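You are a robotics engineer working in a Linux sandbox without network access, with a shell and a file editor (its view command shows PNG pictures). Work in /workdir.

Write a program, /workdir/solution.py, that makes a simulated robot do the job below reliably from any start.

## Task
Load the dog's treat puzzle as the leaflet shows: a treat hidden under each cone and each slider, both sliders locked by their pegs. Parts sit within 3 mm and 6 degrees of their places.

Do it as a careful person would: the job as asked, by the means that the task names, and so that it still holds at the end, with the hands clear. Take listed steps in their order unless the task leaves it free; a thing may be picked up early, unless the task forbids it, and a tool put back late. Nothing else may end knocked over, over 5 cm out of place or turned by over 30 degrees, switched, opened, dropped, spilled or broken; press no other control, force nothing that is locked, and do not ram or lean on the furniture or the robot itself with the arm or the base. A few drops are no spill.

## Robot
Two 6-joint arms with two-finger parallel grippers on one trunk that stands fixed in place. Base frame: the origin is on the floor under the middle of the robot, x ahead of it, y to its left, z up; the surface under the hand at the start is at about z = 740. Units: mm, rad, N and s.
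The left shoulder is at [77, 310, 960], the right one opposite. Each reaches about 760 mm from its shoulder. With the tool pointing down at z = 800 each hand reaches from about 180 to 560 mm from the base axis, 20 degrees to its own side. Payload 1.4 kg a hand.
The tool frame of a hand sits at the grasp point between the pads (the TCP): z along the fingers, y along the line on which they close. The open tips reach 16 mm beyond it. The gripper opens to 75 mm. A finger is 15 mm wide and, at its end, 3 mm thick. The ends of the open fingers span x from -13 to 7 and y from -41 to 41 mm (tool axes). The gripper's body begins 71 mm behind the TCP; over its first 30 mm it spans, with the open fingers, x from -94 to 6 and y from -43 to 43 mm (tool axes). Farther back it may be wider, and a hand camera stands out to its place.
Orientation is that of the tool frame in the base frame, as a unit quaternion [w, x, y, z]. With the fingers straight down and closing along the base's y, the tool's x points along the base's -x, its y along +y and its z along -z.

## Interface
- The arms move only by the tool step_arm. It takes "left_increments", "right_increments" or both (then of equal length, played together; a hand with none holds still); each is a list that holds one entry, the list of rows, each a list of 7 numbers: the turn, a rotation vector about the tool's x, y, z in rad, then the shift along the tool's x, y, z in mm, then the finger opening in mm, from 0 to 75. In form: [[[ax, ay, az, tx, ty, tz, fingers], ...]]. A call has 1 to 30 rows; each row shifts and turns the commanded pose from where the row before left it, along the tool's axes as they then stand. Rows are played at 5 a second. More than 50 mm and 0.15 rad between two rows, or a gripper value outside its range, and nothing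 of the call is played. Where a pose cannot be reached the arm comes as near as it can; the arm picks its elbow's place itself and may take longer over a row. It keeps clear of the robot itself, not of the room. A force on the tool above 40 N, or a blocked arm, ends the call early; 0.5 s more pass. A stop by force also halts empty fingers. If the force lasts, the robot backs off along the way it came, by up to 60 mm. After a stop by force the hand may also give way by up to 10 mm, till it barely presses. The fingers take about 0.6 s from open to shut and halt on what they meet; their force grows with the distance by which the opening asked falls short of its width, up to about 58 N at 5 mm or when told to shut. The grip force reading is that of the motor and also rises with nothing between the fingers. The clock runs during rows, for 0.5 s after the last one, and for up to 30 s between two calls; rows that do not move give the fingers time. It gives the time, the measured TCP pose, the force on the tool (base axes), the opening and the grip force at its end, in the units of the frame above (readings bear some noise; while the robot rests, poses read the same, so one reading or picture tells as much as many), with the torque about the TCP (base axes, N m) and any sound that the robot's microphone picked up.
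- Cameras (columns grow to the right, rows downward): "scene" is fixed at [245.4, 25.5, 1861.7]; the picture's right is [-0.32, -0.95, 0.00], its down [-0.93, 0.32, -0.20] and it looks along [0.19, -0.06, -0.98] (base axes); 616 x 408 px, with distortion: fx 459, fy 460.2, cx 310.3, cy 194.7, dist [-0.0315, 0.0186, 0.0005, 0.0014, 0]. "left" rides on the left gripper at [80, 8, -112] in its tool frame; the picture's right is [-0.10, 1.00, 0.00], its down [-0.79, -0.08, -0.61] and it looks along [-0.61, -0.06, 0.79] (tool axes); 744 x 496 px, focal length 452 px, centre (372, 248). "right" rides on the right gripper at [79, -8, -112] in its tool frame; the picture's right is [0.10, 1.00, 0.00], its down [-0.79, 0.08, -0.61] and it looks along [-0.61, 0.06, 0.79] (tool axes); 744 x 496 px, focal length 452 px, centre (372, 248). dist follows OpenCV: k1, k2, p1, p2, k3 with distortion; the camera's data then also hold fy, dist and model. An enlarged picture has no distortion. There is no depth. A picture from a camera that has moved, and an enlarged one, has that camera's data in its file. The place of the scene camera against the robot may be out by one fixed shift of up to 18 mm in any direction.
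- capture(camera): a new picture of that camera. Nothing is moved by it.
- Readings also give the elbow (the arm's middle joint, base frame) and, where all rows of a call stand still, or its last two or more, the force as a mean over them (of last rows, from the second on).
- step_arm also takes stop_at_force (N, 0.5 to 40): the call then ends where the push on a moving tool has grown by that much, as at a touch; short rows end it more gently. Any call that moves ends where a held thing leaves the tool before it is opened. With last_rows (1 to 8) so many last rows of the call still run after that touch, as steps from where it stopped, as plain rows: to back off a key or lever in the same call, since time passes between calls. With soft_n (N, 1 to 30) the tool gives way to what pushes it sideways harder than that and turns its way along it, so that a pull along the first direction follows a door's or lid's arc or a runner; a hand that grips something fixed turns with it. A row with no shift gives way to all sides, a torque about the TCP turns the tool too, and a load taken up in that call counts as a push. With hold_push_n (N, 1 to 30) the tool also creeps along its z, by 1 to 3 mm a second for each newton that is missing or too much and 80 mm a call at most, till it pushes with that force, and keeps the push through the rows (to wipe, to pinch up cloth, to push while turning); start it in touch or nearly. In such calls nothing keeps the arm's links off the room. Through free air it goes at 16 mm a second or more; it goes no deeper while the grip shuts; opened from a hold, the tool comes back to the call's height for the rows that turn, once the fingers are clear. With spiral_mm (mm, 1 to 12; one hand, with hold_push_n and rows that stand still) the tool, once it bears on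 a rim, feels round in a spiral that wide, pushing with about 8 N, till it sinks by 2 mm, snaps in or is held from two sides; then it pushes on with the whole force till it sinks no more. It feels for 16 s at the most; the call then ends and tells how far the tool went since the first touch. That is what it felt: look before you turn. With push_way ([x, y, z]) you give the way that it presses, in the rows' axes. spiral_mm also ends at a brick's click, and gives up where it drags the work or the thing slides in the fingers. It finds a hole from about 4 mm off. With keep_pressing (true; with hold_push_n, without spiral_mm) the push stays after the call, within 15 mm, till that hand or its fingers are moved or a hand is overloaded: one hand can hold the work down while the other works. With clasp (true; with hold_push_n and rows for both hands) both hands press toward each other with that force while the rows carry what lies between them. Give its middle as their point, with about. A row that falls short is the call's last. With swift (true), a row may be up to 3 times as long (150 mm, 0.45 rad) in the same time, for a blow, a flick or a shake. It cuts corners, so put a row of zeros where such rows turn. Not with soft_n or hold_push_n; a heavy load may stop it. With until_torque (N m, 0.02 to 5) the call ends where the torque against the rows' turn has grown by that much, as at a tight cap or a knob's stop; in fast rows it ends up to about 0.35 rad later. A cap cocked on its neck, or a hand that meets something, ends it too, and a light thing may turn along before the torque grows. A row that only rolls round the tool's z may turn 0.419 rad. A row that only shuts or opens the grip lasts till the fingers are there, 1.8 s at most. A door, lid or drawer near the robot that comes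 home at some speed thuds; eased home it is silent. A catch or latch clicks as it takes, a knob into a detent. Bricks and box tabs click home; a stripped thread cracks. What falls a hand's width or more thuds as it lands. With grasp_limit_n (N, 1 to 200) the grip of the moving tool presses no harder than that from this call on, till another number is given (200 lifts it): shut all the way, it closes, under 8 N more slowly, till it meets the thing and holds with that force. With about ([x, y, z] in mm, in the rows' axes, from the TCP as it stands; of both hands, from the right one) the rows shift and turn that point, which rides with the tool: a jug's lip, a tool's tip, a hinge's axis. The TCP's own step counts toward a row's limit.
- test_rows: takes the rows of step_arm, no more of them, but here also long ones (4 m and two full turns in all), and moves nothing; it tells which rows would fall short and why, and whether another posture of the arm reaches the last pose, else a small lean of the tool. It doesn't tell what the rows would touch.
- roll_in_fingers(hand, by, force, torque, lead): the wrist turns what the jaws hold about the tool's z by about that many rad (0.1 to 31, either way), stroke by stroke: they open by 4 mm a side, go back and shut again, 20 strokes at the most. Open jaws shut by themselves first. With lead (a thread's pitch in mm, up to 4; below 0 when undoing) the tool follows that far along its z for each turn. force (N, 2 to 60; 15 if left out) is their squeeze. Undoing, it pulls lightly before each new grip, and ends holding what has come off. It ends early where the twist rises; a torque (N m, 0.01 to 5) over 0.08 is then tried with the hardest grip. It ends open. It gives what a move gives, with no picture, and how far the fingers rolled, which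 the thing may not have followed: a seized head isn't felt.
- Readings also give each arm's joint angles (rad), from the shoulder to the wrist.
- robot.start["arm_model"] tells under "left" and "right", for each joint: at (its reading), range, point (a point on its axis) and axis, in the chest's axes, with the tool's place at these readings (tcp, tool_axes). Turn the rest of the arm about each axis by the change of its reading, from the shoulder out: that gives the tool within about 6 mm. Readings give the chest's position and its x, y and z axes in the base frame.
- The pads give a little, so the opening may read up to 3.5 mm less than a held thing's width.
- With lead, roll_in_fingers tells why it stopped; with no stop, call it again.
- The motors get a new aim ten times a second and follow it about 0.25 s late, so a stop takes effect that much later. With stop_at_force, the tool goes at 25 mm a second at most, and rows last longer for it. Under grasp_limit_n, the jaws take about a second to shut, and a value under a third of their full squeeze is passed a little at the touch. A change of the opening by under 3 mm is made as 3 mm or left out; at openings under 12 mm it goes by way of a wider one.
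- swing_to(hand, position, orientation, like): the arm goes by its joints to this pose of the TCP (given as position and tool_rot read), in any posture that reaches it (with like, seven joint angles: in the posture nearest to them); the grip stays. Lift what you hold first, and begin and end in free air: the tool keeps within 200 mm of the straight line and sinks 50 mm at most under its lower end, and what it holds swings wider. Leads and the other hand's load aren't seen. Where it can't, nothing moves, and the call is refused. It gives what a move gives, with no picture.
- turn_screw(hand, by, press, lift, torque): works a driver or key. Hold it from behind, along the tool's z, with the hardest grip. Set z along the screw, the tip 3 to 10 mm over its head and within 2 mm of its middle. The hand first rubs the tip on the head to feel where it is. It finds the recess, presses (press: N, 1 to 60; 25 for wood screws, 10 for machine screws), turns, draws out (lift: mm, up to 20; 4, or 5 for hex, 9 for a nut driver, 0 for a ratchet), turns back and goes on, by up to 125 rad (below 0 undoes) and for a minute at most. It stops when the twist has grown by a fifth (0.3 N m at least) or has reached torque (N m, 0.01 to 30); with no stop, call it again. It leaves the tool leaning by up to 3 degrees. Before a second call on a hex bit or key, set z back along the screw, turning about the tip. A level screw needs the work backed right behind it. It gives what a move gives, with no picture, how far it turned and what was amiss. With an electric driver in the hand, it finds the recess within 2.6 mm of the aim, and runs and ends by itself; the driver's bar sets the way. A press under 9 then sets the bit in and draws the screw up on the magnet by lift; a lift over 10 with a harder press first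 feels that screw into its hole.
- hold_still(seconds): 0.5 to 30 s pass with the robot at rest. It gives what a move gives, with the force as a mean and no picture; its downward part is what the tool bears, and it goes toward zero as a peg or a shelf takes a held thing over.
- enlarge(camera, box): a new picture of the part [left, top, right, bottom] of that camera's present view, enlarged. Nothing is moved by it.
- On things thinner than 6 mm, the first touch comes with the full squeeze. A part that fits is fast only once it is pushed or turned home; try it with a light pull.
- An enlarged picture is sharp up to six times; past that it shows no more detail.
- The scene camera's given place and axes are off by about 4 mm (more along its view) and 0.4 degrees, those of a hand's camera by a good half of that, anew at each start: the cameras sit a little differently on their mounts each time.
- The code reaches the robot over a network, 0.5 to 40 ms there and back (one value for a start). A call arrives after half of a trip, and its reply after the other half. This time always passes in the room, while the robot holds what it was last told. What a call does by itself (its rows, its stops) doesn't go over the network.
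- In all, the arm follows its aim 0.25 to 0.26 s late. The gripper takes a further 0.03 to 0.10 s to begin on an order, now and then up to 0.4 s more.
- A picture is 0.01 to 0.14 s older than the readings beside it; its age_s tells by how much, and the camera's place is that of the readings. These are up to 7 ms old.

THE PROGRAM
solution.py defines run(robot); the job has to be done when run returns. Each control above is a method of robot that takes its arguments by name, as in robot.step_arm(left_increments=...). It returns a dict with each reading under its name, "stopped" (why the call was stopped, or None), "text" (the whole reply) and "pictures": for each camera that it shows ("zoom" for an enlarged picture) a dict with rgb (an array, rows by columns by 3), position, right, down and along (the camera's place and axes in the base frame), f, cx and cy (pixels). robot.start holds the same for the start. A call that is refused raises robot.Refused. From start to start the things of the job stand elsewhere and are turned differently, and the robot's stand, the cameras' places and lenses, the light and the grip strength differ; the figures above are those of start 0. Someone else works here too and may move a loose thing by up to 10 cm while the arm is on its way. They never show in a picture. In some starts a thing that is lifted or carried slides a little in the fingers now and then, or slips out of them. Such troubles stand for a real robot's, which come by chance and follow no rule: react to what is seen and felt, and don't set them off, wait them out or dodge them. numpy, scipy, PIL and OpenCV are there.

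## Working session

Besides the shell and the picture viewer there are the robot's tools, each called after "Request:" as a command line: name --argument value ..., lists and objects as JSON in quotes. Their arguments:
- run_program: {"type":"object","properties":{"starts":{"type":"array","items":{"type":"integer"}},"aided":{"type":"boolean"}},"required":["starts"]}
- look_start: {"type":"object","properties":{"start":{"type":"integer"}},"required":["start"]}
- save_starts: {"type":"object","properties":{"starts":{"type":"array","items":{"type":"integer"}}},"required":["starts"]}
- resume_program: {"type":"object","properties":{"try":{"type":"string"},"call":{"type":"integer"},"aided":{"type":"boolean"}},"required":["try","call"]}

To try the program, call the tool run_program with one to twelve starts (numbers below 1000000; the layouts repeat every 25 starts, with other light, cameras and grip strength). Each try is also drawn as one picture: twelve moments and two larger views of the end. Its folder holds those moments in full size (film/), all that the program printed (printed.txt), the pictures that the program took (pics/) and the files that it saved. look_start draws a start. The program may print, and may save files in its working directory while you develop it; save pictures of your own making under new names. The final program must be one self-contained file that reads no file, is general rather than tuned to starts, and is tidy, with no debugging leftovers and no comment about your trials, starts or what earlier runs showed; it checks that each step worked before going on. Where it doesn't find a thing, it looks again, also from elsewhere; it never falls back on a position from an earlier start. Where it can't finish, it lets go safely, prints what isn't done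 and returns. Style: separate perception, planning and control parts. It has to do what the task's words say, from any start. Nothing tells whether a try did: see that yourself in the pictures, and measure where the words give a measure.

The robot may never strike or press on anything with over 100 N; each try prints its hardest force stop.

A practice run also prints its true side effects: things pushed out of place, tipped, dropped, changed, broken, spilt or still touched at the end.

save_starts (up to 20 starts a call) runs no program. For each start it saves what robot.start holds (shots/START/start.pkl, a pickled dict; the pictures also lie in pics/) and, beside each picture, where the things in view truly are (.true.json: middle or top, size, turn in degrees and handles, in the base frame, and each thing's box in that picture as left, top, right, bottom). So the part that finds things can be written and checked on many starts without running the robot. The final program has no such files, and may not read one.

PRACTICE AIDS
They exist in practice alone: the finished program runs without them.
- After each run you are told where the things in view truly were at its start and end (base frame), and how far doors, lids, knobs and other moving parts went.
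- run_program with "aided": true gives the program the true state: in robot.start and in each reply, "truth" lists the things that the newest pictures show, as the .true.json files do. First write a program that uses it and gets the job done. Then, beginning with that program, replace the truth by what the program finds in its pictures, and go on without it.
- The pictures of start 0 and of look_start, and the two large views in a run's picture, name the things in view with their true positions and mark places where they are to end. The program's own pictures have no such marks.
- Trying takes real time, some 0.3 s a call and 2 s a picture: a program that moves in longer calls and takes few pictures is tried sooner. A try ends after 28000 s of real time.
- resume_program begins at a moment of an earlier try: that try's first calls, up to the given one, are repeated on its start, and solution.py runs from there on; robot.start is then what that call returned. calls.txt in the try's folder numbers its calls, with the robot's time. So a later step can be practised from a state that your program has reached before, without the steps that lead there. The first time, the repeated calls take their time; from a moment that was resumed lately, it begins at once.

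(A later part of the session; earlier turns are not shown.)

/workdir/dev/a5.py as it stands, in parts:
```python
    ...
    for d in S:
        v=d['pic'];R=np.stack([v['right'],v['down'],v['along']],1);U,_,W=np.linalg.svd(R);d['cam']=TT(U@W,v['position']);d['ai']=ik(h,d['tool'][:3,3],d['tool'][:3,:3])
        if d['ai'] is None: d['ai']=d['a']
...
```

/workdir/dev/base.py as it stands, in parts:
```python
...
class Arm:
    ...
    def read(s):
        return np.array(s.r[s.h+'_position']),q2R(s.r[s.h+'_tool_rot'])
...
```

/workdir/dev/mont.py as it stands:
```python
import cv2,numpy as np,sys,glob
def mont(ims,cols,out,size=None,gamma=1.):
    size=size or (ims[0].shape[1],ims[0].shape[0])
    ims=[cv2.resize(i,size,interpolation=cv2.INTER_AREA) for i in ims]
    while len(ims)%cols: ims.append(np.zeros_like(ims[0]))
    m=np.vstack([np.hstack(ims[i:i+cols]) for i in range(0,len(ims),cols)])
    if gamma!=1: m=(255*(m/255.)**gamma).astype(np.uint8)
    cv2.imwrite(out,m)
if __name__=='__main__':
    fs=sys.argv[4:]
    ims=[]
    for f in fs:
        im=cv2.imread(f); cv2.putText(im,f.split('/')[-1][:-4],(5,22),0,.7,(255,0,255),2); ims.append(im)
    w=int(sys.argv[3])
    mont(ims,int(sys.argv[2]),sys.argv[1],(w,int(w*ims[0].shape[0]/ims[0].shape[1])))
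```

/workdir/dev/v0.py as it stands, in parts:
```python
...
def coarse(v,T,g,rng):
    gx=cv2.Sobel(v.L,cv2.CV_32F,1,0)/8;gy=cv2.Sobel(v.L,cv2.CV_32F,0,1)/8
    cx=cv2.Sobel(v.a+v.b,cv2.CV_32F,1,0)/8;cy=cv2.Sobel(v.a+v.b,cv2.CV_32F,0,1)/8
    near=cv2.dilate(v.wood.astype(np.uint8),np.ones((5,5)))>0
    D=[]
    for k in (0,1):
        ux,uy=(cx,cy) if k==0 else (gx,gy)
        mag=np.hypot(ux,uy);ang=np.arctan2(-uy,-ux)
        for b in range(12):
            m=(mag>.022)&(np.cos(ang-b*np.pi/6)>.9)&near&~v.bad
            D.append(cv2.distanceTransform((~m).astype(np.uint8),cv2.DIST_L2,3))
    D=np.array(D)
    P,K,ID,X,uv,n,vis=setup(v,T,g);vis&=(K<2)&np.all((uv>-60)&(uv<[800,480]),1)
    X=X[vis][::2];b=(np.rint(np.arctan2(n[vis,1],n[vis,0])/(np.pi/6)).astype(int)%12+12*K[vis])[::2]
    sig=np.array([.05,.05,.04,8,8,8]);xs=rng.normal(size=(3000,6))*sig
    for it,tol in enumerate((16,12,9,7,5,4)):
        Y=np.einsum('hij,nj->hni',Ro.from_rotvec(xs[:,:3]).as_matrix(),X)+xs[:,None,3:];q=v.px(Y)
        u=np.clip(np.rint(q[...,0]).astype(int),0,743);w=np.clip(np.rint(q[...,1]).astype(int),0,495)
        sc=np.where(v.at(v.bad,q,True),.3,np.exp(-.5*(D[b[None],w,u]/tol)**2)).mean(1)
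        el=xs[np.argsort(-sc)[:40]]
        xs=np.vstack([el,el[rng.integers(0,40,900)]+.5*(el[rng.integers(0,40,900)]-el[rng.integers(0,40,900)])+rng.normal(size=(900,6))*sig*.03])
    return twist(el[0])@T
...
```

View /tmp/m.png

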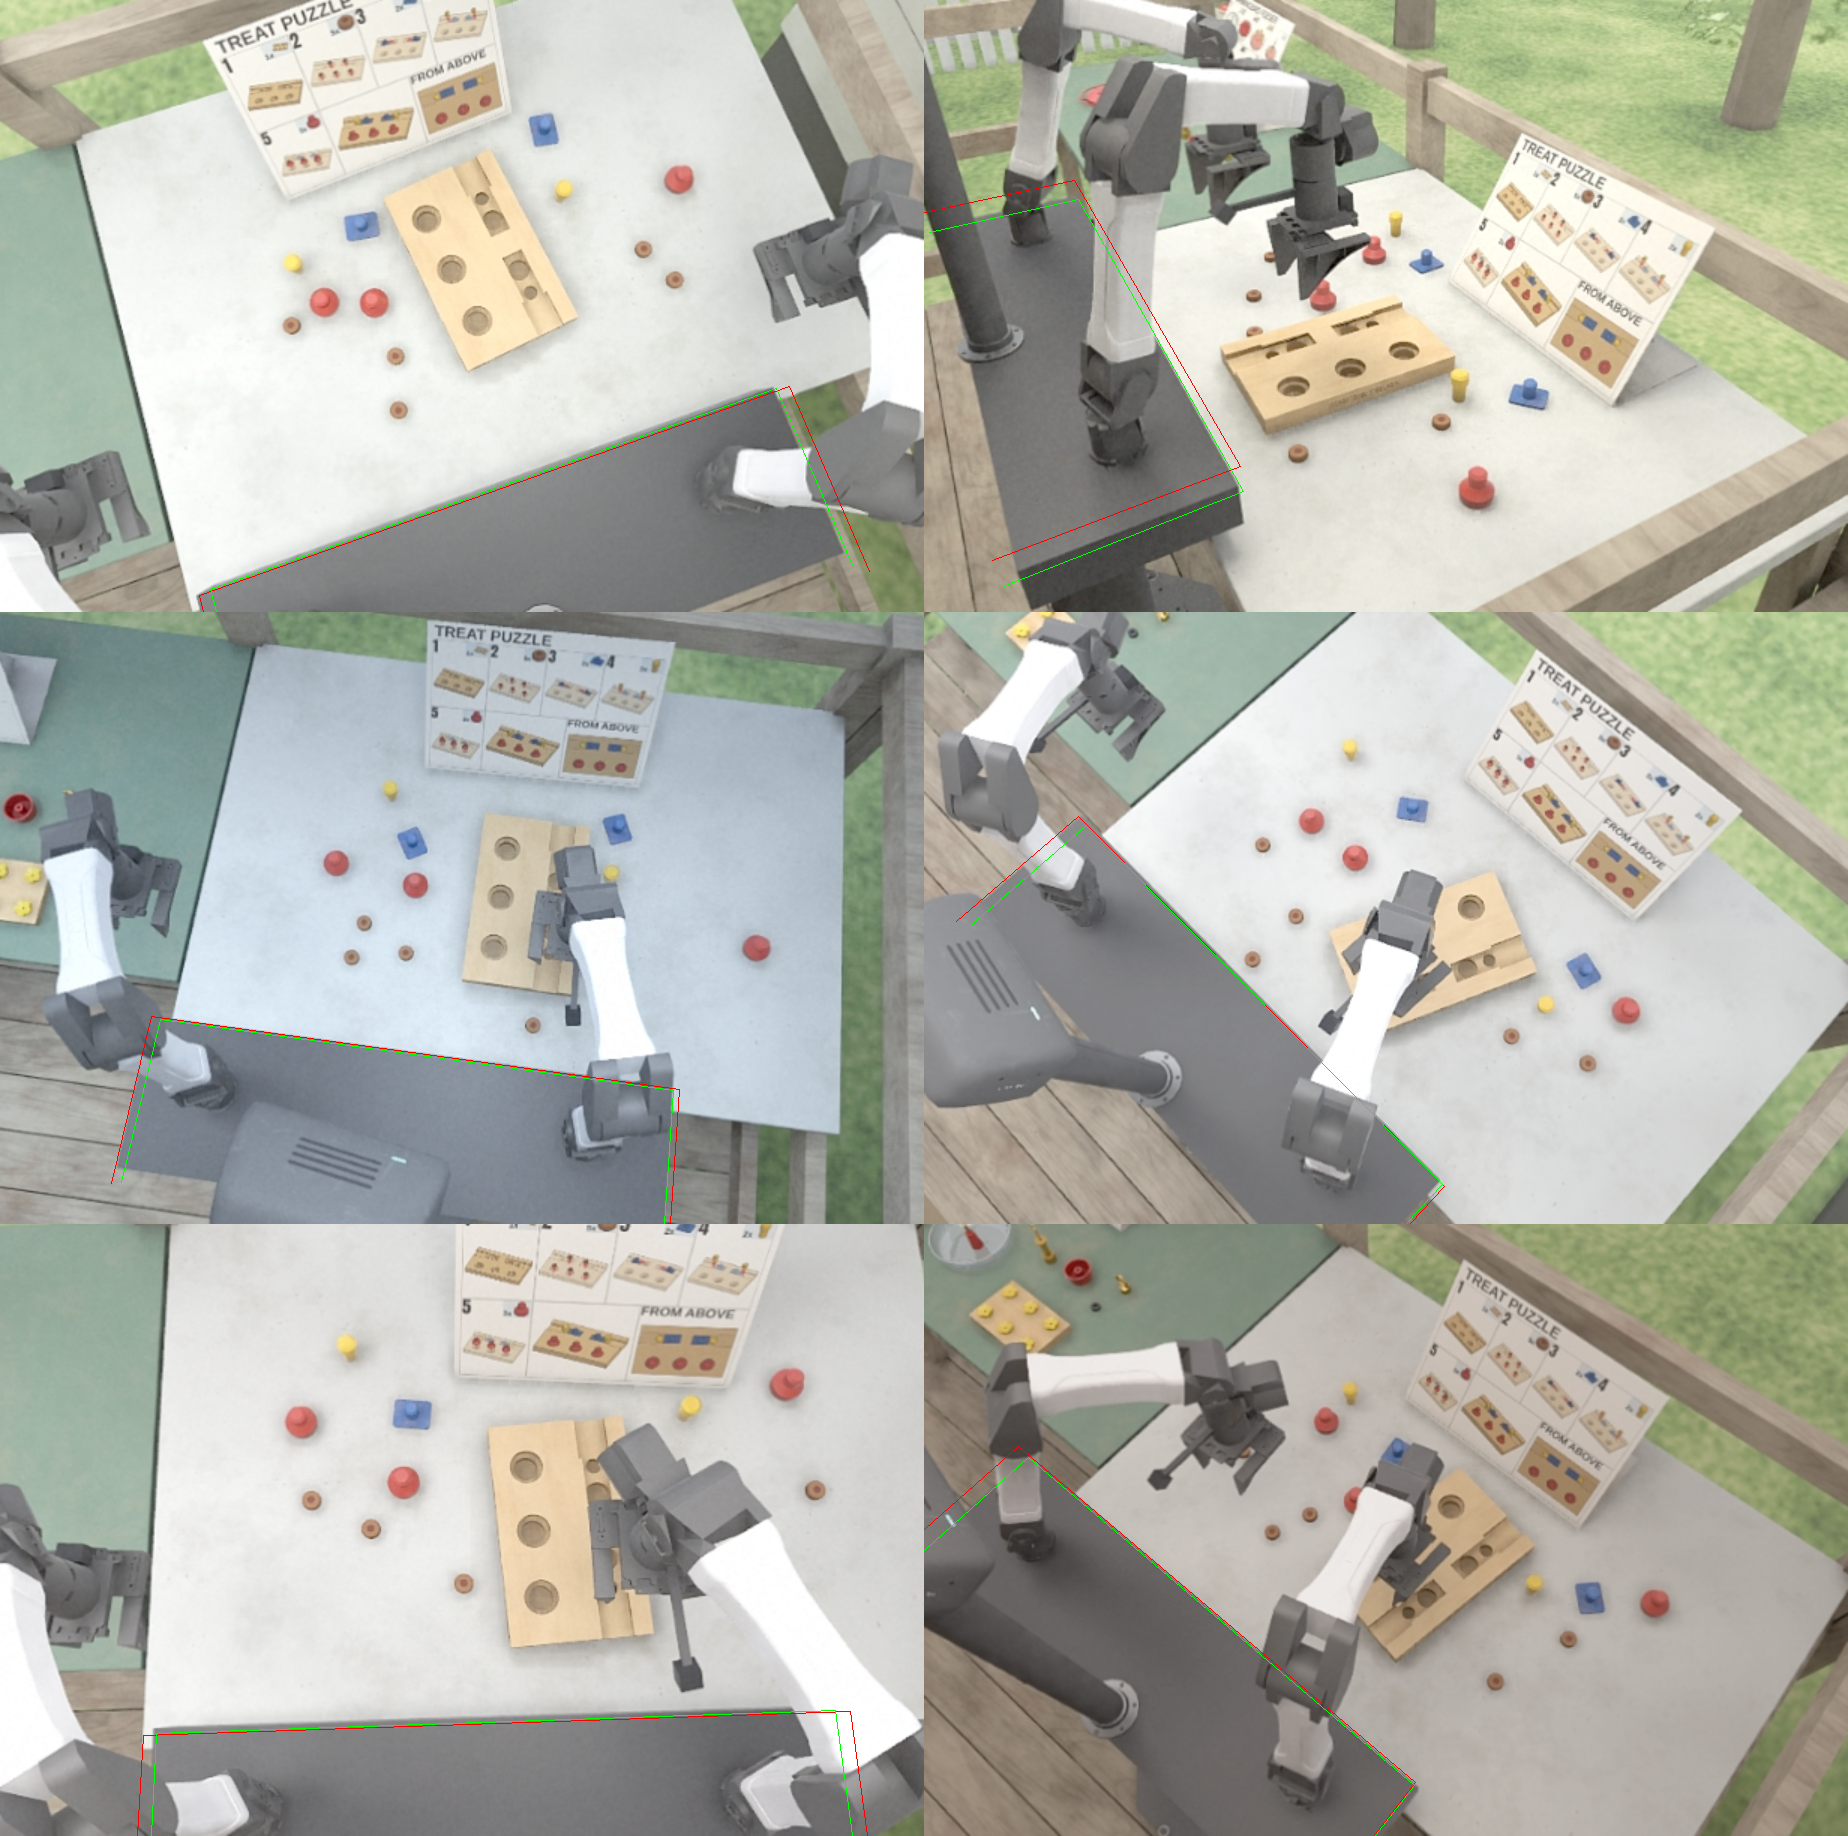

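```bash
cd /workdir/dev; rm /tmp/m.png; python3 - <<'E'
from base import *
import cv2,json
def white(rgb):
    b=cv2.GaussianBlur(rgb,(0,0),2)[::4,::4].reshape(-1,3)+1
    L=b.mean(1);c=np.log(b/L[:,None]);ok=(np.abs(c).max(1)<.2)&(L>.6*np.percentile(L,90))&(b.max(1)<250)
    return np.median(b[ok],0)
from mont import mont
ims=[]
for f in ['009_start25/pics/046_right','009_start30/pics/015_right','009_start30/pics/008_right']:
    rgb=cv2.imread(f'../runs/{f}.png')[...,::-1].astype(np.float32);w=white(rgb);im=(cv2.GaussianBlur(rgb,(0,0),1.2)+3)/w
    a=np.log(im[...,0]/im[...,1]);b=np.log(im[...,1]/im[...,2]);hue=np.degrees(np.arctan2(b,a));s=np.hypot(a,b)
    h=cv2.applyColorMap(np.uint8(np.clip(hue/100,0,1)*255),cv2.COLORMAP_JET);h[s<.2]=0
    ims+=[h,cv2.applyColorMap(np.uint8(np.clip(s/2,0,1)*255),cv2.COLORMAP_JET)]
for i in ims: i[:12]=cv2.applyColorMap(np.uint8(np.linspace(0,255,744))[None],cv2.COLORMAP_JET)
mont(ims,2,'/tmp/m.png',size=(600,400))
E
```

```text
(no output)
```

View /tmp/m.png

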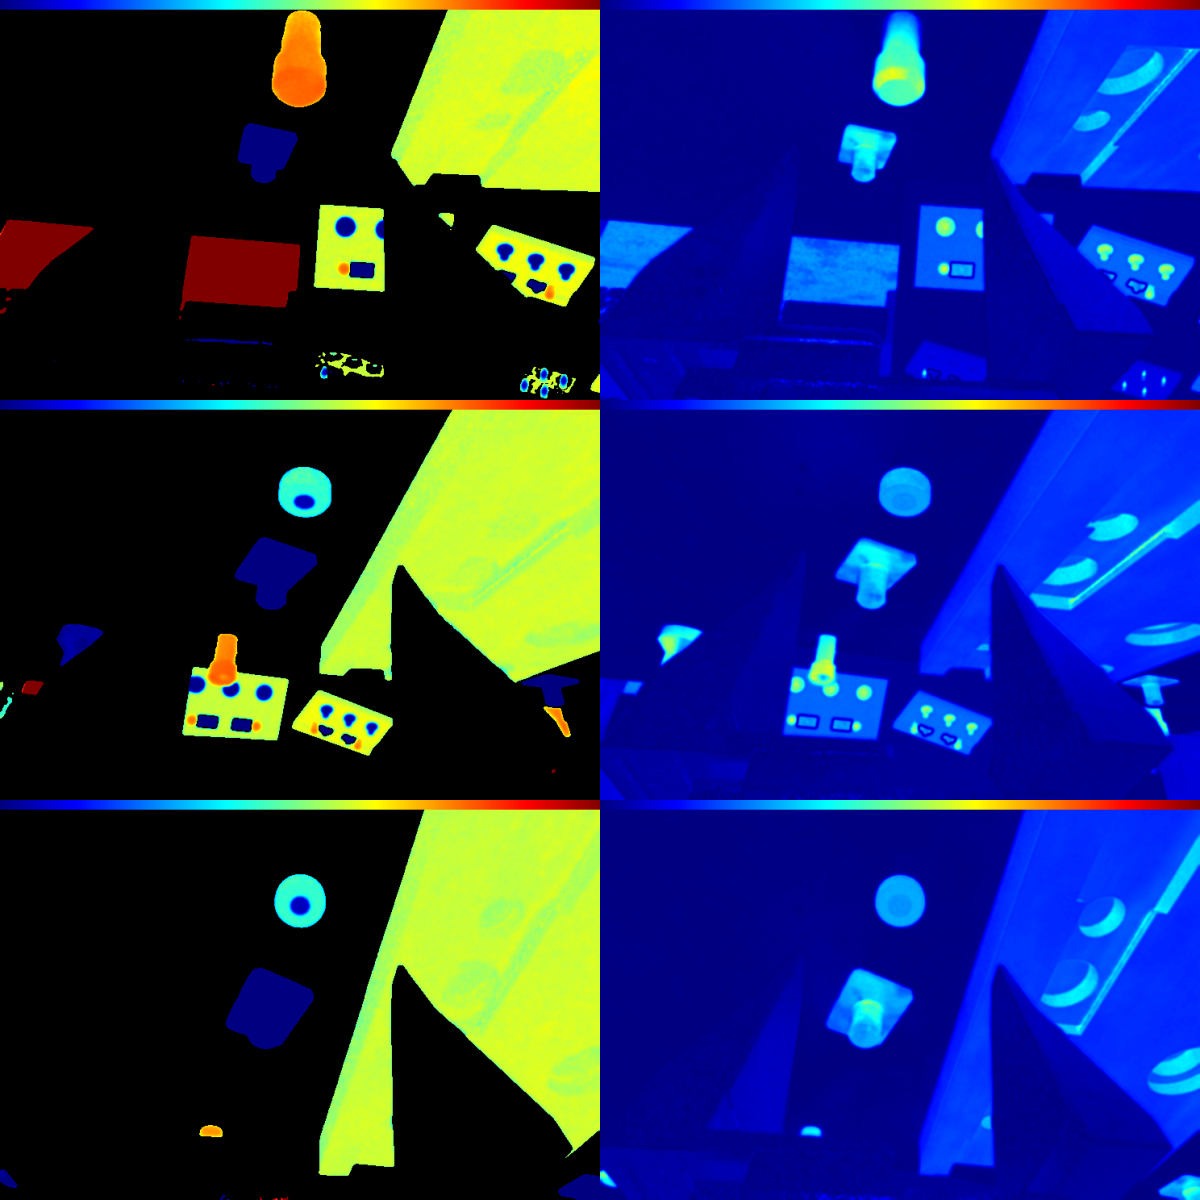

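```bash
mkdir -p /workdir/dev/src; cd /workdir/dev/src
cat > 00_head.py <<'E'
"""Loads the treat puzzle in the leaflet's order: treats, sliders, pegs, cones.

The file has five parts: geometry, models, perception, planning and control.
Lengths are in mm, angles in rad, and poses are 4 x 4 matrices.
"""
import itertools
from dataclasses import dataclass

import cv2
import numpy as np
from scipy.optimize import least_squares
from scipy.spatial import ConvexHull
from scipy.spatial.transform import Rotation

TABLE = 740.0
WORK_LOW, WORK_HIGH = np.array([130.0, -720.0]), np.array([820.0, 430.0])
SIDE = {"left": 1, "right": -1}
X, Y, Z = 0, 1, 2
UP = np.array([0.0, 0.0, 1.0])


class Setback(Exception):
    """A step did not go as planned; the scene has to be looked at again."""


E
cat > 10_geometry.py <<'E'
# ---------------------------------------------------------------- geometry

def turned(axis, angle):
    angle = np.asarray(angle, float)
    i, j = (axis + 1) % 3, (axis + 2) % 3
    pose = np.zeros(angle.shape + (4, 4))
    pose[..., axis, axis] = pose[..., 3, 3] = 1
    pose[..., i, i] = pose[..., j, j] = np.cos(angle)
    pose[..., j, i], pose[..., i, j] = np.sin(angle), -np.sin(angle)
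    return pose


def moved(x, y, z):
    shift = np.stack(np.broadcast_arrays(x, y, z), -1)
    pose = np.tile(np.eye(4), shift.shape[:-1] + (1, 1))
    pose[..., :3, 3] = shift
    return pose


def raised(pose, height):
    return moved(0, 0, height) @ pose


def nudged(pose, change):
    """The pose turned about its own origin and shifted, both in world axes."""
    result = pose.copy()
    result[:3, :3] = Rotation.from_rotvec(change[:3]).as_matrix() @ pose[:3, :3]
    result[:3, 3] += change[3:]
    return result


def change_between(start, goal):
    turn = Rotation.from_matrix(goal[:3, :3] @ start[:3, :3].T).as_rotvec()
    return np.concatenate([turn, goal[:3, 3] - start[:3, 3]])


def apply(pose, points):
    return np.asarray(points, float) @ np.swapaxes(pose[..., :3, :3], -1, -2) + pose[..., None, :3, 3]


def inverse(pose):
    return np.linalg.inv(pose)


def length(vectors):
    return np.linalg.norm(vectors, axis=-1)


def unit(vectors):
    return vectors / (length(vectors)[..., None] + 1e-12)


def wrapped(angle, period=2 * np.pi):
    return (angle + period / 2) % period - period / 2


def heading(pose):
    return np.arctan2(pose[..., 1, 0] - pose[..., 0, 1], pose[..., 0, 0] + pose[..., 1, 1])


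def lean(pose):
    return np.arccos(np.clip(pose[..., 2, 2], -1, 1))


def on_table(x, y, yaw):
    return moved(x, y, TABLE) @ turned(Z, yaw)


def pointing(yaw, tilt):
    """Tool orientation with a level closing line and the fingers tilted from straight down towards yaw."""
    return turned(Z, yaw) @ turned(Y, np.pi - np.asarray(tilt))


def circle(radius, height, count):
    angle = np.arange(count) * 2 * np.pi / count
    return np.stack([radius * np.cos(angle), radius * np.sin(angle), np.full(count, height)], 1)


def along(start, end, spacing):
    count = max(1, round(length(np.subtract(end, start)) / spacing))
    return np.asarray(start) + np.outer((np.arange(count) + 0.5) / count, np.subtract(end, start))


def grid(*axes):
    return np.array(list(itertools.product(*axes)), float)


E
cat > 20_models.py <<'E'
# ---------------------------------------------------------------- models: the robot

UPPER_ARM, FOREARM, ELBOW_KINK = 264.0, np.hypot(60, 245), np.arctan2(60, 245)
JOINT_LOW = np.array([-2.5, -1.5, ELBOW_KINK, -1.53, -1.53, -2.06])
JOINT_HIGH = np.array([2.5, 2.0, 3.0, 1.53, 1.53, 2.06])
TIP = 16.0
WIDE_OPEN = 75.0


def shoulder(hand):
    return np.array([60.0, 300.0 * SIDE[hand], 960.0])


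def link_poses(hand, q):
    """Poses of the shoulder, the elbow, the wrist and the tool."""
    q = np.moveaxis(q, -1, 0)
    upper = moved(*shoulder(hand)) @ turned(Z, q[0]) @ moved(20, 0, 0) @ turned(Y, q[1])
    elbow = upper @ moved(0, 0, UPPER_ARM) @ turned(Y, q[2])
    wrist = elbow @ moved(-60, 0, 245) @ turned(Y, q[3])
    tool = wrist @ moved(0, 0, 74) @ turned(X, q[4]) @ turned(Z, q[5]) @ moved(44, 0, 166.3)
    return upper, elbow, wrist, tool


def tool_pose(hand, q):
    return link_poses(hand, q)[-1]


def joint_angles(hand, tool):
    """Inverse kinematics; a pose beyond reach comes out with a straight elbow."""
    wrist = (tool @ moved(-44, 0, -166.3))[..., :3, 3] - shoulder(hand)
    swing = np.arctan2(wrist[..., 1], wrist[..., 0])
    rest = turned(Z, -swing) @ tool
    pitch = np.arctan2(rest[..., 0, 2], rest[..., 2, 2]) % (2 * np.pi)
    out = length(wrist[..., :2]) - 20 - 74 * np.sin(pitch)
    up = wrist[..., 2] - 74 * np.cos(pitch)
    bend = np.arccos(np.clip((out ** 2 + up ** 2 - UPPER_ARM ** 2 - FOREARM ** 2) / (2 * UPPER_ARM * FOREARM), -1, 1))
    lift = np.arctan2(out, up) - np.arctan2(FOREARM * np.sin(bend), UPPER_ARM + FOREARM * np.cos(bend))
    elbow = bend + ELBOW_KINK
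    return np.stack([swing, lift, elbow, pitch - lift - elbow, -np.arcsin(np.clip(rest[..., 1, 2], -1, 1)),
                     np.arctan2(rest[..., 1, 0], rest[..., 1, 1])], -1)


def finger_corners(opening, side, depth):
    """Corners of one finger's cross-section at this depth behind its tip, in the tool frame."""
    return grid([-6.5 - 0.9 * depth, 5.5 + 0.03 * depth],
                [side * opening / 2, side * (opening / 2 + 3 + 0.16 * depth + 0.0014 * depth ** 2)], [TIP - depth])


def finger_points(opening, depths):
    sections = [finger_corners(opening, side, depth) for side in (1, -1) for depth in depths]
    return np.vstack(sections + [(section[:2] + section[2:]) / 2 for section in sections])


def hand_points(hand, opening):
    """Points on the fingers, the gripper's body and the camera, in the tool frame."""
    body = grid([-94, -45, 8], [-60, -20, 20, 60], [-58, -100])
    camera = grid([0], np.array([-11, 11]) + 8 * SIDE[hand], [0])
    outline = [(101.5, 0, -123), (89, 0, -107), (73, 0, -120), (50, 0, -116), (25, 0, -116)]
    motor = grid([-75, -13], [-25, 25], [-140, -190])
    return np.vstack([finger_points(opening, (0, 6, 14, 24, 38, 54, 71)), body, motor]
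                     + [camera + corner for corner in outline])


# ---------------------------------------------------------------- models: the puzzle

class Round:
    """A solid of revolution, given by its (radius, height) profile from the bottom up."""

    def __init__(self, *profile):
        self.radius, self.height = np.array(profile, float).T
        self.steps = [(a, b) for a, b in zip(profile, profile[1:]) if b[1] > a[1]]
        self.pieces = [np.vstack([circle(*a, 24), circle(*b, 24)]) for a, b in self.steps]

    def holds(self, points):
        limit = np.interp(points[..., 2], self.height, self.radius, left=0, right=0)
        return length(points[..., :2]) < limit - 0.02

    def edges(self, eye):
        rings = [circle(r, z, 48) for r, z in zip(self.radius, self.height)]
        points, ways = rings, [np.cross(UP, ring) for ring in rings]
        for (r0, z0), (r1, z1) in self.steps:
            cosine = (r0 + (r1 - r0) / (z1 - z0) * (eye[2] - z0)) / (length(eye[:2]) + 1e-9)
            if abs(cosine) < 1 and z1 - z0 > 3:
                for angle in np.arctan2(eye[1], eye[0]) + np.array([-1, 1]) * np.arccos(cosine):
                    start, end = apply(turned(Z, angle), [(r0, 0, z0), (r1, 0, z1)])
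                    points.append(along(start, end, 2))
                    ways.append(np.tile(end - start, (len(points[-1]), 1)))
        return np.vstack(points), unit(np.vstack(ways))


class Block:
    """A convex solid, given by its corners and by the pairs of points between which its edges run."""

    def __init__(self, corners, lines, spacing):
        self.pieces = [corners]
        self.faces = ConvexHull(corners).equations
        runs = [along(start, end, spacing) for start, end in lines]
        self.points = np.vstack(runs)
        self.ways = unit(np.vstack([np.tile(end - start, (len(run), 1)) for run, (start, end) in zip(runs, lines)]))

    def holds(self, points):
        return np.all(points @ self.faces[:, :3].T + self.faces[:, 3] < -0.02, -1)

    def edges(self, eye):
        return self.points, self.ways


def plate(half_length, half_width, clip, thickness):
    outline = [(half_length, half_width - clip), (half_length - clip, half_width)]
    outline += [(-x, y) for x, y in outline[::-1]]
    outline += [(x, -y) for x, y in outline[::-1]]
    layers = [np.array([(x, y, z) for x, y in outline]) for z in (0, thickness)]
    return Block(np.vstack(layers), [line for layer in layers for line in zip(layer, np.roll(layer, 1, 0))], 2)


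class Shape:
    """A part made of solids, with its origin in the middle of its foot."""

    def __init__(self, name, *solids):
        self.name, self.solids = name, solids
        self.pieces = [piece for solid in solids for piece in solid.pieces]
        self.corners = np.vstack(self.pieces)
        self.height = self.corners[:, 2].max()
        self.radius = length(self.corners[:, :2]).max()

    def edges(self, eye):
        """Points and directions of the edges that show from the eye."""
        points, ways = (np.vstack(column) for column in zip(*(solid.edges(eye) for solid in self.solids)))
        rays = points[:, None] + unit(eye - points)[:, None] * np.geomspace(0.5, 60, 16)[:, None]
        shown = ~np.any([solid.holds(rays).any(1) for solid in self.solids], 0)
        return points[shown], ways[shown]


TREAT = Shape("treat", Round((13, 0), (14, 1), (14, 11), (13, 12)))
CONE = Shape("cone", Round((23, 0), (24, 1), (24, 16), (12, 28), (12, 44), (8.5, 48)))
PEG = Shape("peg", Round((10, 0), (11, 1), (11, 30), (14, 30), (14, 47), (10, 51)))
SLIDER = Shape("slider", plate(28, 22, 3, 6.3), Round((11, 6.3), (11, 30), (8, 33)))


class Board:
    """The puzzle board: x runs along its channels, and z = 0 is its underside."""
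    HALF_LENGTH, HALF_WIDTH, TOP, LIP, SEAT, FLOOR = 160.0, 100.0, 33.0, 29.0, 22.0, 8.3
    CHANNEL_Y, CHANNEL_END, LIP_END, ENTRY_HALF, LIP_HALF = 50.0, 19.8, 100.1, 22.68, 17.62
    WELL_X, WELL_RADIUS, PEG_X, PEG_RADIUS = 48.0, 17.25, 90.0, 11.34
    POCKET_X, POCKET_Y, POCKET_RADIUS = 95.0, -50.0, 24.25

    def __init__(self):
        self.outline = np.array([(x * self.HALF_LENGTH, y * self.HALF_WIDTH, self.TOP)
                                 for x, y in ((1, 1), (-1, 1), (-1, -1), (1, -1))])
        groups = list(self._lines()) + list(self._rims())
        self.points, self.outward = (np.vstack([group[i] for group in groups]) for i in (0, 1))
        self.outer = np.concatenate([np.full(len(group[0]), group[2]) for group in groups])

    def _lines(self):
        top, middle, end = self.TOP, self.CHANNEL_Y, self.HALF_LENGTH
        entry, lip = self.ENTRY_HALF, self.LIP_HALF
        lines = [((end, -99, top), (end, middle - entry - 1, top), (1, 0), True),
                 ((end, middle + entry + 1, top), (end, 99, top), (1, 0), True),
                 ((end, middle - entry + 2, self.SEAT), (end, middle + entry - 2, self.SEAT), (1, 0), True),
                 ((self.CHANNEL_END, middle - lip + 1, top), (self.CHANNEL_END, middle + lip - 1, top), (1, 0), False)]
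        for s in (1, -1):
            lines += [((0, s * self.HALF_WIDTH, top), (end - 1, s * self.HALF_WIDTH, top), (0, s), True),
                      ((self.LIP_END + 1, middle + s * entry, top), (end - 1, middle + s * entry, top), (0, -s), False),
                      ((self.CHANNEL_END + 1, middle + s * lip, top), (self.LIP_END - 1, middle + s * lip, top),
                       (0, -s), False),
                      ((self.LIP_END, middle + s * (lip + 1), top), (self.LIP_END, middle + s * (entry - 1), top),
                       (1, 0), False)]
        for (start, stop, outward, outer), mirror in itertools.product(lines, ([1, 1, 1], [-1, 1, 1])):
            points = along(start, stop, 5 if outer else 3.5)
            yield points * mirror, np.tile((*outward, 0.0), (len(points), 1)) * mirror, outer

    def _rims(self):
        rims = [(s * self.POCKET_X, self.POCKET_Y, z, r) for s in (-1, 0, 1)
                for z, r in ((self.TOP, self.POCKET_RADIUS), (self.SEAT, self.WELL_RADIUS))]
        rims += [(s * x, self.CHANNEL_Y, self.SEAT, r) for s in (-1, 1)
                 for x, r in ((self.WELL_X, self.WELL_RADIUS), (self.PEG_X, self.PEG_RADIUS))]
        for x, y, z, radius in rims:
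            rim = circle(radius, 0, round(1.8 * radius))
            yield rim + (x, y, z), -unit(rim), False

    def surface(self, points, margin=0.0):
        """Height of the board under these points, with its walls moved out by the margin."""
        x, y = np.abs(points[..., 0]), points[..., 1]
        across = np.abs(y - self.CHANNEL_Y)
        pocket = np.hypot(np.minimum(x, np.abs(x - self.POCKET_X)), y - self.POCKET_Y) + margin
        channel = (x > self.CHANNEL_END + margin) & (
            across + margin < np.where(x > self.LIP_END + margin, self.ENTRY_HALF, self.LIP_HALF))
        hole = ((pocket < self.WELL_RADIUS) | (np.hypot(x - self.WELL_X, across) + margin < self.WELL_RADIUS)
                | (np.hypot(x - self.PEG_X, across) + margin < self.PEG_RADIUS))
        beside = (x > self.HALF_LENGTH + margin) | (np.abs(y) > self.HALF_WIDTH + margin)
        return np.select([beside, hole, channel | (pocket < self.POCKET_RADIUS)], [0, self.FLOOR, self.SEAT], self.TOP)

    def shown(self, points, eye):
        """Which of these points the board itself does not hide from the eye."""
        points = points + 0.6 * UP
        reach = np.clip((self.TOP - points[:, 2]) / np.maximum(eye[2] - points[:, 2], 1e-3), 0, 1)
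        rays = points[:, None] + (eye - points)[:, None] * np.outer(reach, np.linspace(0, 1, 12))[..., None]
        return np.all(self.surface(rays) < rays[..., 2], 1)


BOARD = Board()


E
cat > 30_perception.py <<'E'
# ---------------------------------------------------------------- perception: pictures

COLOURS = {"cone": (-20, 20, 0.3), "treat": (20, 48, 0.25), "wood": (46, 70, 0.17),
           "peg": (68, 95, 0.4), "slider": (-150, -100, 0.25)}


def camera_pose(picture):
    left, _, right = np.linalg.svd(np.stack([picture["right"], picture["down"], picture["along"]], 1))
    pose = moved(*picture["position"])
    pose[:3, :3] = left @ right
    return pose


def grown(mask, pixels):
    return cv2.dilate(mask.astype(np.uint8), cv2.getStructuringElement(cv2.MORPH_ELLIPSE, (2 * pixels + 1,) * 2)) > 0


def opened(mask, pixels):
    return grown(~grown(~mask, pixels), pixels)


class Lens:
    """A pinhole camera at a pose in the world."""

    def __init__(self, picture, pose):
        self.pose, self.focal = pose, picture["f"]
        self.centre = np.array([picture["cx"], picture["cy"]]) - 0.5
        self.size = np.array(picture["rgb"].shape[1::-1])

    @property
    def eye(self):
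        return self.pose[:3, 3]

    def local(self, points):
        return (points - self.eye) @ self.pose[:3, :3]

    def pixels(self, points):
        local = self.local(points)
        return local[..., :2] / np.maximum(local[..., 2:], 5) * self.focal + self.centre

    def rays(self, pixels):
        flat = (np.asarray(pixels, float) - self.centre) / self.focal
        return np.concatenate([flat, np.ones_like(flat[..., :1])], -1) @ self.pose[:3, :3].T

    def at_height(self, pixels, height):
        rays = self.rays(pixels)
        return self.eye + rays * ((height - self.eye[2]) / np.minimum(rays[..., 2:], -1e-3))

    def lookup(self, image, pixels, outside):
        column, row = np.moveaxis(np.rint(np.clip(pixels, -9, 9999)).astype(int), -1, 0)
        inside = (column >= 2) & (column < self.size[0] - 2) & (row >= 2) & (row < self.size[1] - 2)
        return np.where(inside, image[row * inside, column * inside], outside)

    def silhouette(self, pieces, pose):
        """Mask of the convex pieces when they stand at this pose."""
        mask = np.zeros(self.size[::-1], np.uint8)
        for piece in pieces:
            corners = np.clip(self.pixels(apply(pose, piece)), -4000, 4000)
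            cv2.fillConvexPoly(mask, cv2.convexHull(np.rint(corners * 8).astype(np.int32)), 1, shift=3)
        return mask > 0


class View(Lens):
    """A white-balanced picture with its colour classes and a mask of what is covered."""

    def __init__(self, picture, pose, white):
        super().__init__(picture, pose)
        balanced = (picture["rgb"].astype(np.float32) + 3) * np.float32(white.mean() / white)
        self.image = cv2.GaussianBlur(balanced, (0, 0), 0.9)
        red, green, blue = np.moveaxis(np.log(cv2.GaussianBlur(balanced, (0, 0), 1.2)), -1, 0)
        self.light = (red + green + blue) / 3
        self.warmth = red - blue
        self.saturation = np.hypot(red - green, green - blue)
        hue = np.degrees(np.arctan2(green - blue, red - green))
        self.colour = {name: (hue > low) & (hue < high) & (self.saturation > least)
                       for name, (low, high, least) in COLOURS.items()}
        self.covered = np.zeros(hue.shape, bool)

    def profiles(self, pixels, normals, reach):
        """Colours along short lines across the edges, at half-pixel steps."""
        steps = np.arange(-reach - 4, reach + 4.01, 0.5)
        lines = (pixels[:, None] + normals[:, None] * steps[:, None]).astype(np.float32)
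        colours = cv2.remap(self.image, lines[..., 0], lines[..., 1], cv2.INTER_CUBIC, borderMode=cv2.BORDER_REPLICATE)
        return lines, colours


def table_white(picture, pose):
    """The colour of the bare table in this picture, or None if too little of it shows."""
    lens = Lens(picture, pose)
    pixels = grid(range(4, lens.size[0], 8), range(4, lens.size[1], 8)).astype(int)
    colours = cv2.blur(picture["rgb"], (5, 5))[pixels[:, 1], pixels[:, 0]] + 3.0
    spots = lens.at_height(pixels, TABLE)[:, :2]
    grey = np.abs(np.log(colours / colours.mean(1, keepdims=True))).max(1) < 0.16
    usable = grey & np.all((spots > WORK_LOW) & (spots < WORK_HIGH), 1) & (colours.min(1) > 85) & (colours.max(1) < 250)
    if usable.sum() < 200:
        return None
    colours = colours[usable]
    white = np.median(colours[colours.mean(1) >= np.median(colours.mean(1))], 0)
    return white / white.mean()


# ---------------------------------------------------------------- perception: fitting edges

@dataclass
class Fit:
    pose: np.ndarray
    matched: int
    expected: int
    spread: np.ndarray

    @property
    def share(self):
        return self.matched / max(self.expected, 1)


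def edge_normals(view, points, ways):
    pixels = view.pixels(points)
    tangent = unit(view.pixels(points + 0.1 * ways) - pixels)
    return pixels, np.stack([-tangent[:, 1], tangent[:, 0]], 1)


def strongest_peak(strength, allowed, reach, least):
    """Offset of the best peak on each profile, to a fraction of a pixel, and its strength (0 where there is none)."""
    offsets = np.linspace(-reach, reach, strength.shape[1])
    peak = np.zeros_like(allowed)
    peak[:, 1:-1] = (strength[:, 1:-1] >= strength[:, :-2]) & (strength[:, 1:-1] > strength[:, 2:])
    score = (allowed & peak & (strength > least)) * np.minimum(strength, 5 * least)
    score = score * np.exp(-0.5 * (offsets / (0.8 * reach)) ** 2)
    row, best = np.arange(len(score)), np.clip(score.argmax(1), 1, len(offsets) - 2)
    before, top, after = (strength[row, best + step] for step in (-1, 0, 1))
    offset = offsets[best] + 0.25 * (before - after) / np.minimum(before - 2 * top + after, -1e-6)
    return np.where(score[row, best] > 0, offset, 0), np.where(score[row, best] > 0, top, 0)


def fit_edges(view, pose, match, reaches, doubt):
    """Moves a pose until its edges lie on those of the picture.

    match(view, pose, reach) gives the edge points, their normals in the picture, the offsets found and their
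    weights; doubt holds the standard deviations of the first guess, as turns and shifts in world axes.
    """
    guess, stiffness = pose, np.diag(np.asarray(doubt, float) ** -2)
    for reach in reaches:
        points, normals, offsets, weights = match(view, pose, reach)
        local = view.local(points)
        slope = np.column_stack([normals, -np.sum(normals * local[:, :2], 1) / local[:, 2]]) / local[:, 2:]
        slope = view.focal * slope @ view.pose[:3, :3].T
        jacobian = np.hstack([np.cross(points - pose[:3, 3], slope), slope])
        drift, change = change_between(guess, pose), np.zeros(6)
        for _ in range(4):
            trust = weights / (1 + ((offsets - jacobian @ change) / (0.25 * reach)) ** 2) ** 2 * (2 / reach) ** 2
            information = jacobian.T @ (jacobian * trust[:, None]) + stiffness
            change = np.linalg.solve(information, jacobian.T @ (trust * offsets) - stiffness @ drift)
        pose = nudged(pose, change)
    matched = (weights > 0) & (np.abs(offsets - jacobian @ change) < 0.5 * reach)
    return Fit(pose, int(matched.sum()), len(matched), np.linalg.inv(information))


def board_edges(view, pose):
    """The board's edges that should show: points, pixels, normals towards the lower side, and which are outer."""
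    shown = BOARD.shown(BOARD.points, apply(inverse(pose), [view.eye])[0])
    points, outward = apply(pose, BOARD.points[shown]), BOARD.outward[shown] @ pose[:3, :3].T
    pixels, normals = edge_normals(view, points, np.cross(pose[:3, 2], outward))
    normals *= np.sign(np.sum(normals * (view.pixels(points + 0.2 * outward) - pixels), 1))[:, None]
    return points, pixels, normals, BOARD.outer[shown]


def off_board(view):
    """Where the picture shows a finger or a part, so that it tells nothing about the board."""
    parts = np.any([view.colour[name] for name in ("cone", "treat", "peg", "slider")], 0)
    return grown(opened(parts, 2) | view.covered, 4)


def match_board(view, pose, reach, blocked):
    points, pixels, normals, outer = board_edges(view, pose)
    keep = ~view.lookup(blocked, pixels, True) & (view.local(points)[:, 2] > 20)
    points, pixels, normals, outer = points[keep], pixels[keep], normals[keep], outer[keep, None]
    if not keep.any():
        return points, normals, np.zeros(0), np.zeros(0)
    lines, colours = view.profiles(pixels, normals, reach)
    light, warmth = colours.mean(2), colours[..., 0] - colours[..., 2]
    level = (light[:, 3:-13] + light[:, 13:-3]) / 2 + 8
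    darker, paler = ((values[:, 6:-10] - values[:, 10:-6]) / level for values in (light, warmth))
    wood = view.lookup(view.colour["wood"], lines, False)
    allowed = ~view.lookup(blocked, lines[:, 8:-8], True) & wood[:, 3:-13] & (outer | wood[:, 13:-3])
    strength = np.where(outer, np.maximum(paler, darker * (paler > 0)), darker)
    offsets, found = strongest_peak(strength, allowed, reach, 0.035)
    return points, normals, offsets, (found > 0) * 1.0


def fit_board(view, guess, doubt, reaches=(12, 8, 6, 4, 3, 2, 2)):
    blocked = off_board(view)
    return fit_edges(view, guess, lambda *arguments: match_board(*arguments, blocked), reaches, doubt)


def search_board(view, guess):
    """A rough pose of the board for a hand camera that may point several degrees off."""
    usable, blocked = grown(view.colour["wood"], 2), off_board(view)
    distances = []
    for channel in (view.light, view.warmth):
        across, down = (cv2.Sobel(channel, cv2.CV_32F, *order) / -8 for order in ((1, 0), (0, 1)))
        strong, way = (np.hypot(across, down) > 0.022) & usable & ~blocked, np.arctan2(down, across)
        for sector in range(12):
            edges = strong & (np.cos(way - sector * np.pi / 6) > 0.9)
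            distances.append(cv2.distanceTransform((~edges).astype(np.uint8), cv2.DIST_L2, 3))
    distances = np.array(distances)
    points, pixels, normals, outer = board_edges(view, guess)
    near = np.flatnonzero(np.all((pixels > -60) & (pixels < view.size + 60), 1))[::3]
    layer = np.rint(np.arctan2(normals[near, 1], normals[near, 0]) / (np.pi / 6)).astype(int) % 12 + 12 * outer[near]
    random, scale = np.random.default_rng(0), np.array([0.05, 0.05, 0.04, 11, 11, 9])
    changes = random.normal(size=(4000, 6)) * scale
    for tolerance in (16, 12, 9, 7, 5, 4):
        turns = Rotation.from_rotvec(changes[:, :3]).as_matrix()
        seen = view.pixels(np.einsum("hij,nj->hni", turns, points[near] - view.eye) + view.eye + changes[:, None, 3:])
        column, row = np.moveaxis(np.clip(np.rint(seen).astype(int), 0, view.size - 1), -1, 0)
        score = np.where(view.lookup(blocked, seen, True), 0.3,
                         np.exp(-0.5 * (distances[layer, row, column] / tolerance) ** 2)).sum(1)
        best = changes[np.argsort(-score)[:40]]
        first, second, third = best[random.integers(0, 40, (3, 900))]
        changes = np.vstack([best, first + (second - third) / 2 + random.normal(size=(900, 6)) * scale * 0.03])
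    return nudged(moved(*view.eye), best[0]) @ moved(*-view.eye) @ guess


def part_edges(view, shape, pose):
    """A part's edges that should show: points, pixels, normals (outwards on the outline), and which are outline."""
    points, ways = shape.edges(apply(inverse(pose), [view.eye])[0])
    points = apply(pose, points)
    pixels, normals = edge_normals(view, points, ways @ pose[:3, :3].T)
    mask = view.silhouette(shape.pieces, pose)
    ahead, behind = (view.lookup(mask, pixels + step * normals, True) for step in (2.5, -2.5))
    normals[ahead & ~behind] *= -1
    keep = ~view.lookup(view.covered, pixels, True)
    return points[keep], pixels[keep], normals[keep], (ahead != behind)[keep]


def match_part(view, pose, reach, shape, mask):
    """Matches the outline of the part's colour mask from afar, and all its creases from near by."""
    points, pixels, normals, outline = part_edges(view, shape, pose)
    if reach > 4:
        points, pixels, normals = points[outline], pixels[outline], normals[outline]
    if not len(points):
        return points, normals, np.zeros(0), np.zeros(0)
    lines, colours = view.profiles(pixels, normals, reach)
    inside = view.lookup(mask, lines, False) * 1.0
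    free = ~view.lookup(view.covered, lines, True)
    allowed = free[:, 4:-12] & free[:, 12:-4]
    if reach > 4:
        strength = sum(inside[:, 8 - k:-8 - k] - inside[:, 8 + k:-8 + k] for k in (1, 3, 5, 7)) / 4
        offsets, found = strongest_peak(strength, allowed, reach, 0.5)
        return points, normals, offsets, (found > 0) * 1.0
    level = (colours[:, 3:-13] + colours[:, 13:-3]).mean(2) / 2 + 8
    strength = length(colours[:, 6:-10] - colours[:, 10:-6]) / level
    allowed &= (inside[:, :-16] > 0) & (outline[:, None] | (inside[:, 16:] > 0))
    offsets, found = strongest_peak(strength, allowed, reach, 0.04)
    return points, normals, offsets, np.minimum(found / 0.12, 1) ** 2


def part_mask(view, shape):
    mask = view.colour[shape.name]
    if shape is TREAT:
        mask = mask | (view.colour["cone"] & (view.saturation < 0.6) & grown(mask, 12))
    return opened(mask, 1) & ~view.covered


def fit_part(view, shape, guess, doubt, reaches=(24, 14, 8, 5, 4, 3, 2.5)):
    mask = part_mask(view, shape)
    return fit_edges(view, guess, lambda *arguments: match_part(*arguments, shape, mask), reaches, doubt)


E
cat > ../build.py <<'E'
import glob,sys
src=''.join(open(f).read() for f in sorted(glob.glob('/workdir/dev/src/[0-9]*.py'))).rstrip()+'\n'
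open('/workdir/dev/sol.py','w').write(src)
if len(sys.argv)>1:
    if sys.argv[1]=='final': open('/workdir/solution.py','w').write(src)
    else: open('/workdir/solution.py','w').write("import sys\nsys.path.insert(0,'/workdir/dev')\n"+open('/workdir/dev/'+sys.argv[1]+'.py').read())
E
cd ..; cat > dbg.py <<'E'
from sol import *
import pickle
np.set_printoptions(precision=2,suppress=True,linewidth=170)
def bgr(view): return np.ascontiguousarray(np.clip(255*(view.image[...,::-1]/255.)**.75,0,255).astype(np.uint8))
def dots(im,px,col,r=16):
    for p in px:
        if np.abs(p).max()<3000: cv2.circle(im,tuple(np.rint(p*16).astype(int).tolist()),r,col,-1,cv2.LINE_AA,4)
    return im
def draw_part(view,shape,pose,im=None):
    im=bgr(view) if im is None else im
    P,px,n,o=part_edges(view,shape,pose);dots(im,px[o],(0,255,0));return dots(im,px[~o],(255,255,0))
def draw_board(view,pose,im=None):
    im=bgr(view) if im is None else im
    P,px,n,o=board_edges(view,pose);return dots(im,px,(255,0,0))
def label(im,t): cv2.putText(im,t,(5,im.shape[0]-10),0,.7,(255,0,255),2);return im
SH={'treat':TREAT,'cone':CONE,'peg':PEG,'slider':SLIDER}
E
python3 build.py; cat > t1.py <<'E'
from dbg import *
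from mont import mont
import time
ims=[]
for run in ('009_start25','009_start30'):
  for t,h,r,pic,z,tr in pickle.load(open(f'../runs/{run}/log.pkl','rb')):
    sh=SH[t['name'].split()[-1]];cp=camera_pose(pic);w=table_white(pic,cp)
    if w is None: w=np.ones(3);print('nowhite')
    v=View(z,cp,w);g=on_table(*t['centre'][:2],np.radians(t['yaw']))
    t0=time.time();f=fit_part(v,sh,g,[.03,.03,.1,15,15,15],(60,40,24,14,8,5,4,3,2.5))
    print(sh.name,w,f.matched,f.expected,change_between(g,f.pose)*[57,57,57,1,1,1],round(time.time()-t0,2))
    ims.append(draw_part(v,sh,f.pose)[:400,150:600])
mont(ims,5,'/tmp/m.png',size=(380,338))
E
python3 t1.py
```

```text
treat [0.98 1.   1.02] 76 128 [-0.73  1.44  0.06 -0.28 -1.2  -3.6 ] 0.03
treat [0.98 1.   1.02] 84 120 [-0.03  1.66  0.01  1.63 -2.02 -4.58] 0.02
treat [0.98 0.99 1.03] 68 126 [ 0.02  0.14 -0.    3.04 -2.9  -4.5 ] 0.03
cone [0.97 0.99 1.03] 54 199 [-0.4   0.74 -0.02  1.56 -2.19 -2.68] 0.03
cone [0.97 1.   1.03] 65 177 [ 0.63 -0.29 -0.03 -0.52 -1.15 -1.75] 0.03
slider [0.99 0.99 1.02] 126 224 [-1.07  0.61  0.53  3.77 -4.51 -3.41] 0.03
peg [0.98 1.   1.03] 100 179 [ 0.37 -0.05  0.02  1.39 -1.46 -2.41] 0.03
peg [0.98 0.99 1.03] 99 147 [-0.25  0.23 -0.   -0.05 -3.8  -2.07] 0.02
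treat [0.98 1.   1.02] 76 128 [-0.46  1.39  0.   -0.12  0.74 -1.63] 0.02
treat [0.99 1.   1.01] 85 120 [ 0.56  1.12  0.    1.36  1.38 -1.25] 0.02
treat [0.99 1.   1.01] 83 127 [-0.07  0.65  0.01  0.39  1.88 -0.43] 0.02
cone [0.98 1.   1.02] 63 186 [ 0.04  0.91 -0.01  1.23  0.63  2.86] 0.02
cone [0.98 1.   1.02] 62 169 [0.54 1.54 0.01 0.66 0.93 3.04] 0.02
slider [0.98 1.   1.01] 194 287 [ 1.2   0.59 -0.16 -1.12  0.75  0.14] 0.03
slider [0.98 1.   1.01] 104 265 [ 0.17  1.2   0.6   2.31  1.94 -2.79] 0.03
slider [0.99 1.   1.01] 84 209 [-0.82  0.32  0.3   7.2   2.37 -3.53] 0.03
peg [0.99 1.   1.01] 62 177 [-0.23 -0.37  0.01  3.45 -0.08 -1.9 ] 0.02
peg [0.99 1.   1.  ] 75 180 [-0.04 -0.75 -0.    3.43 -0.23 -1.07] 0.03
peg [1.   1.   0.99] 98 141 [ 0.35 -0.9   0.01  0.27  0.89  1.88] 0.02
```

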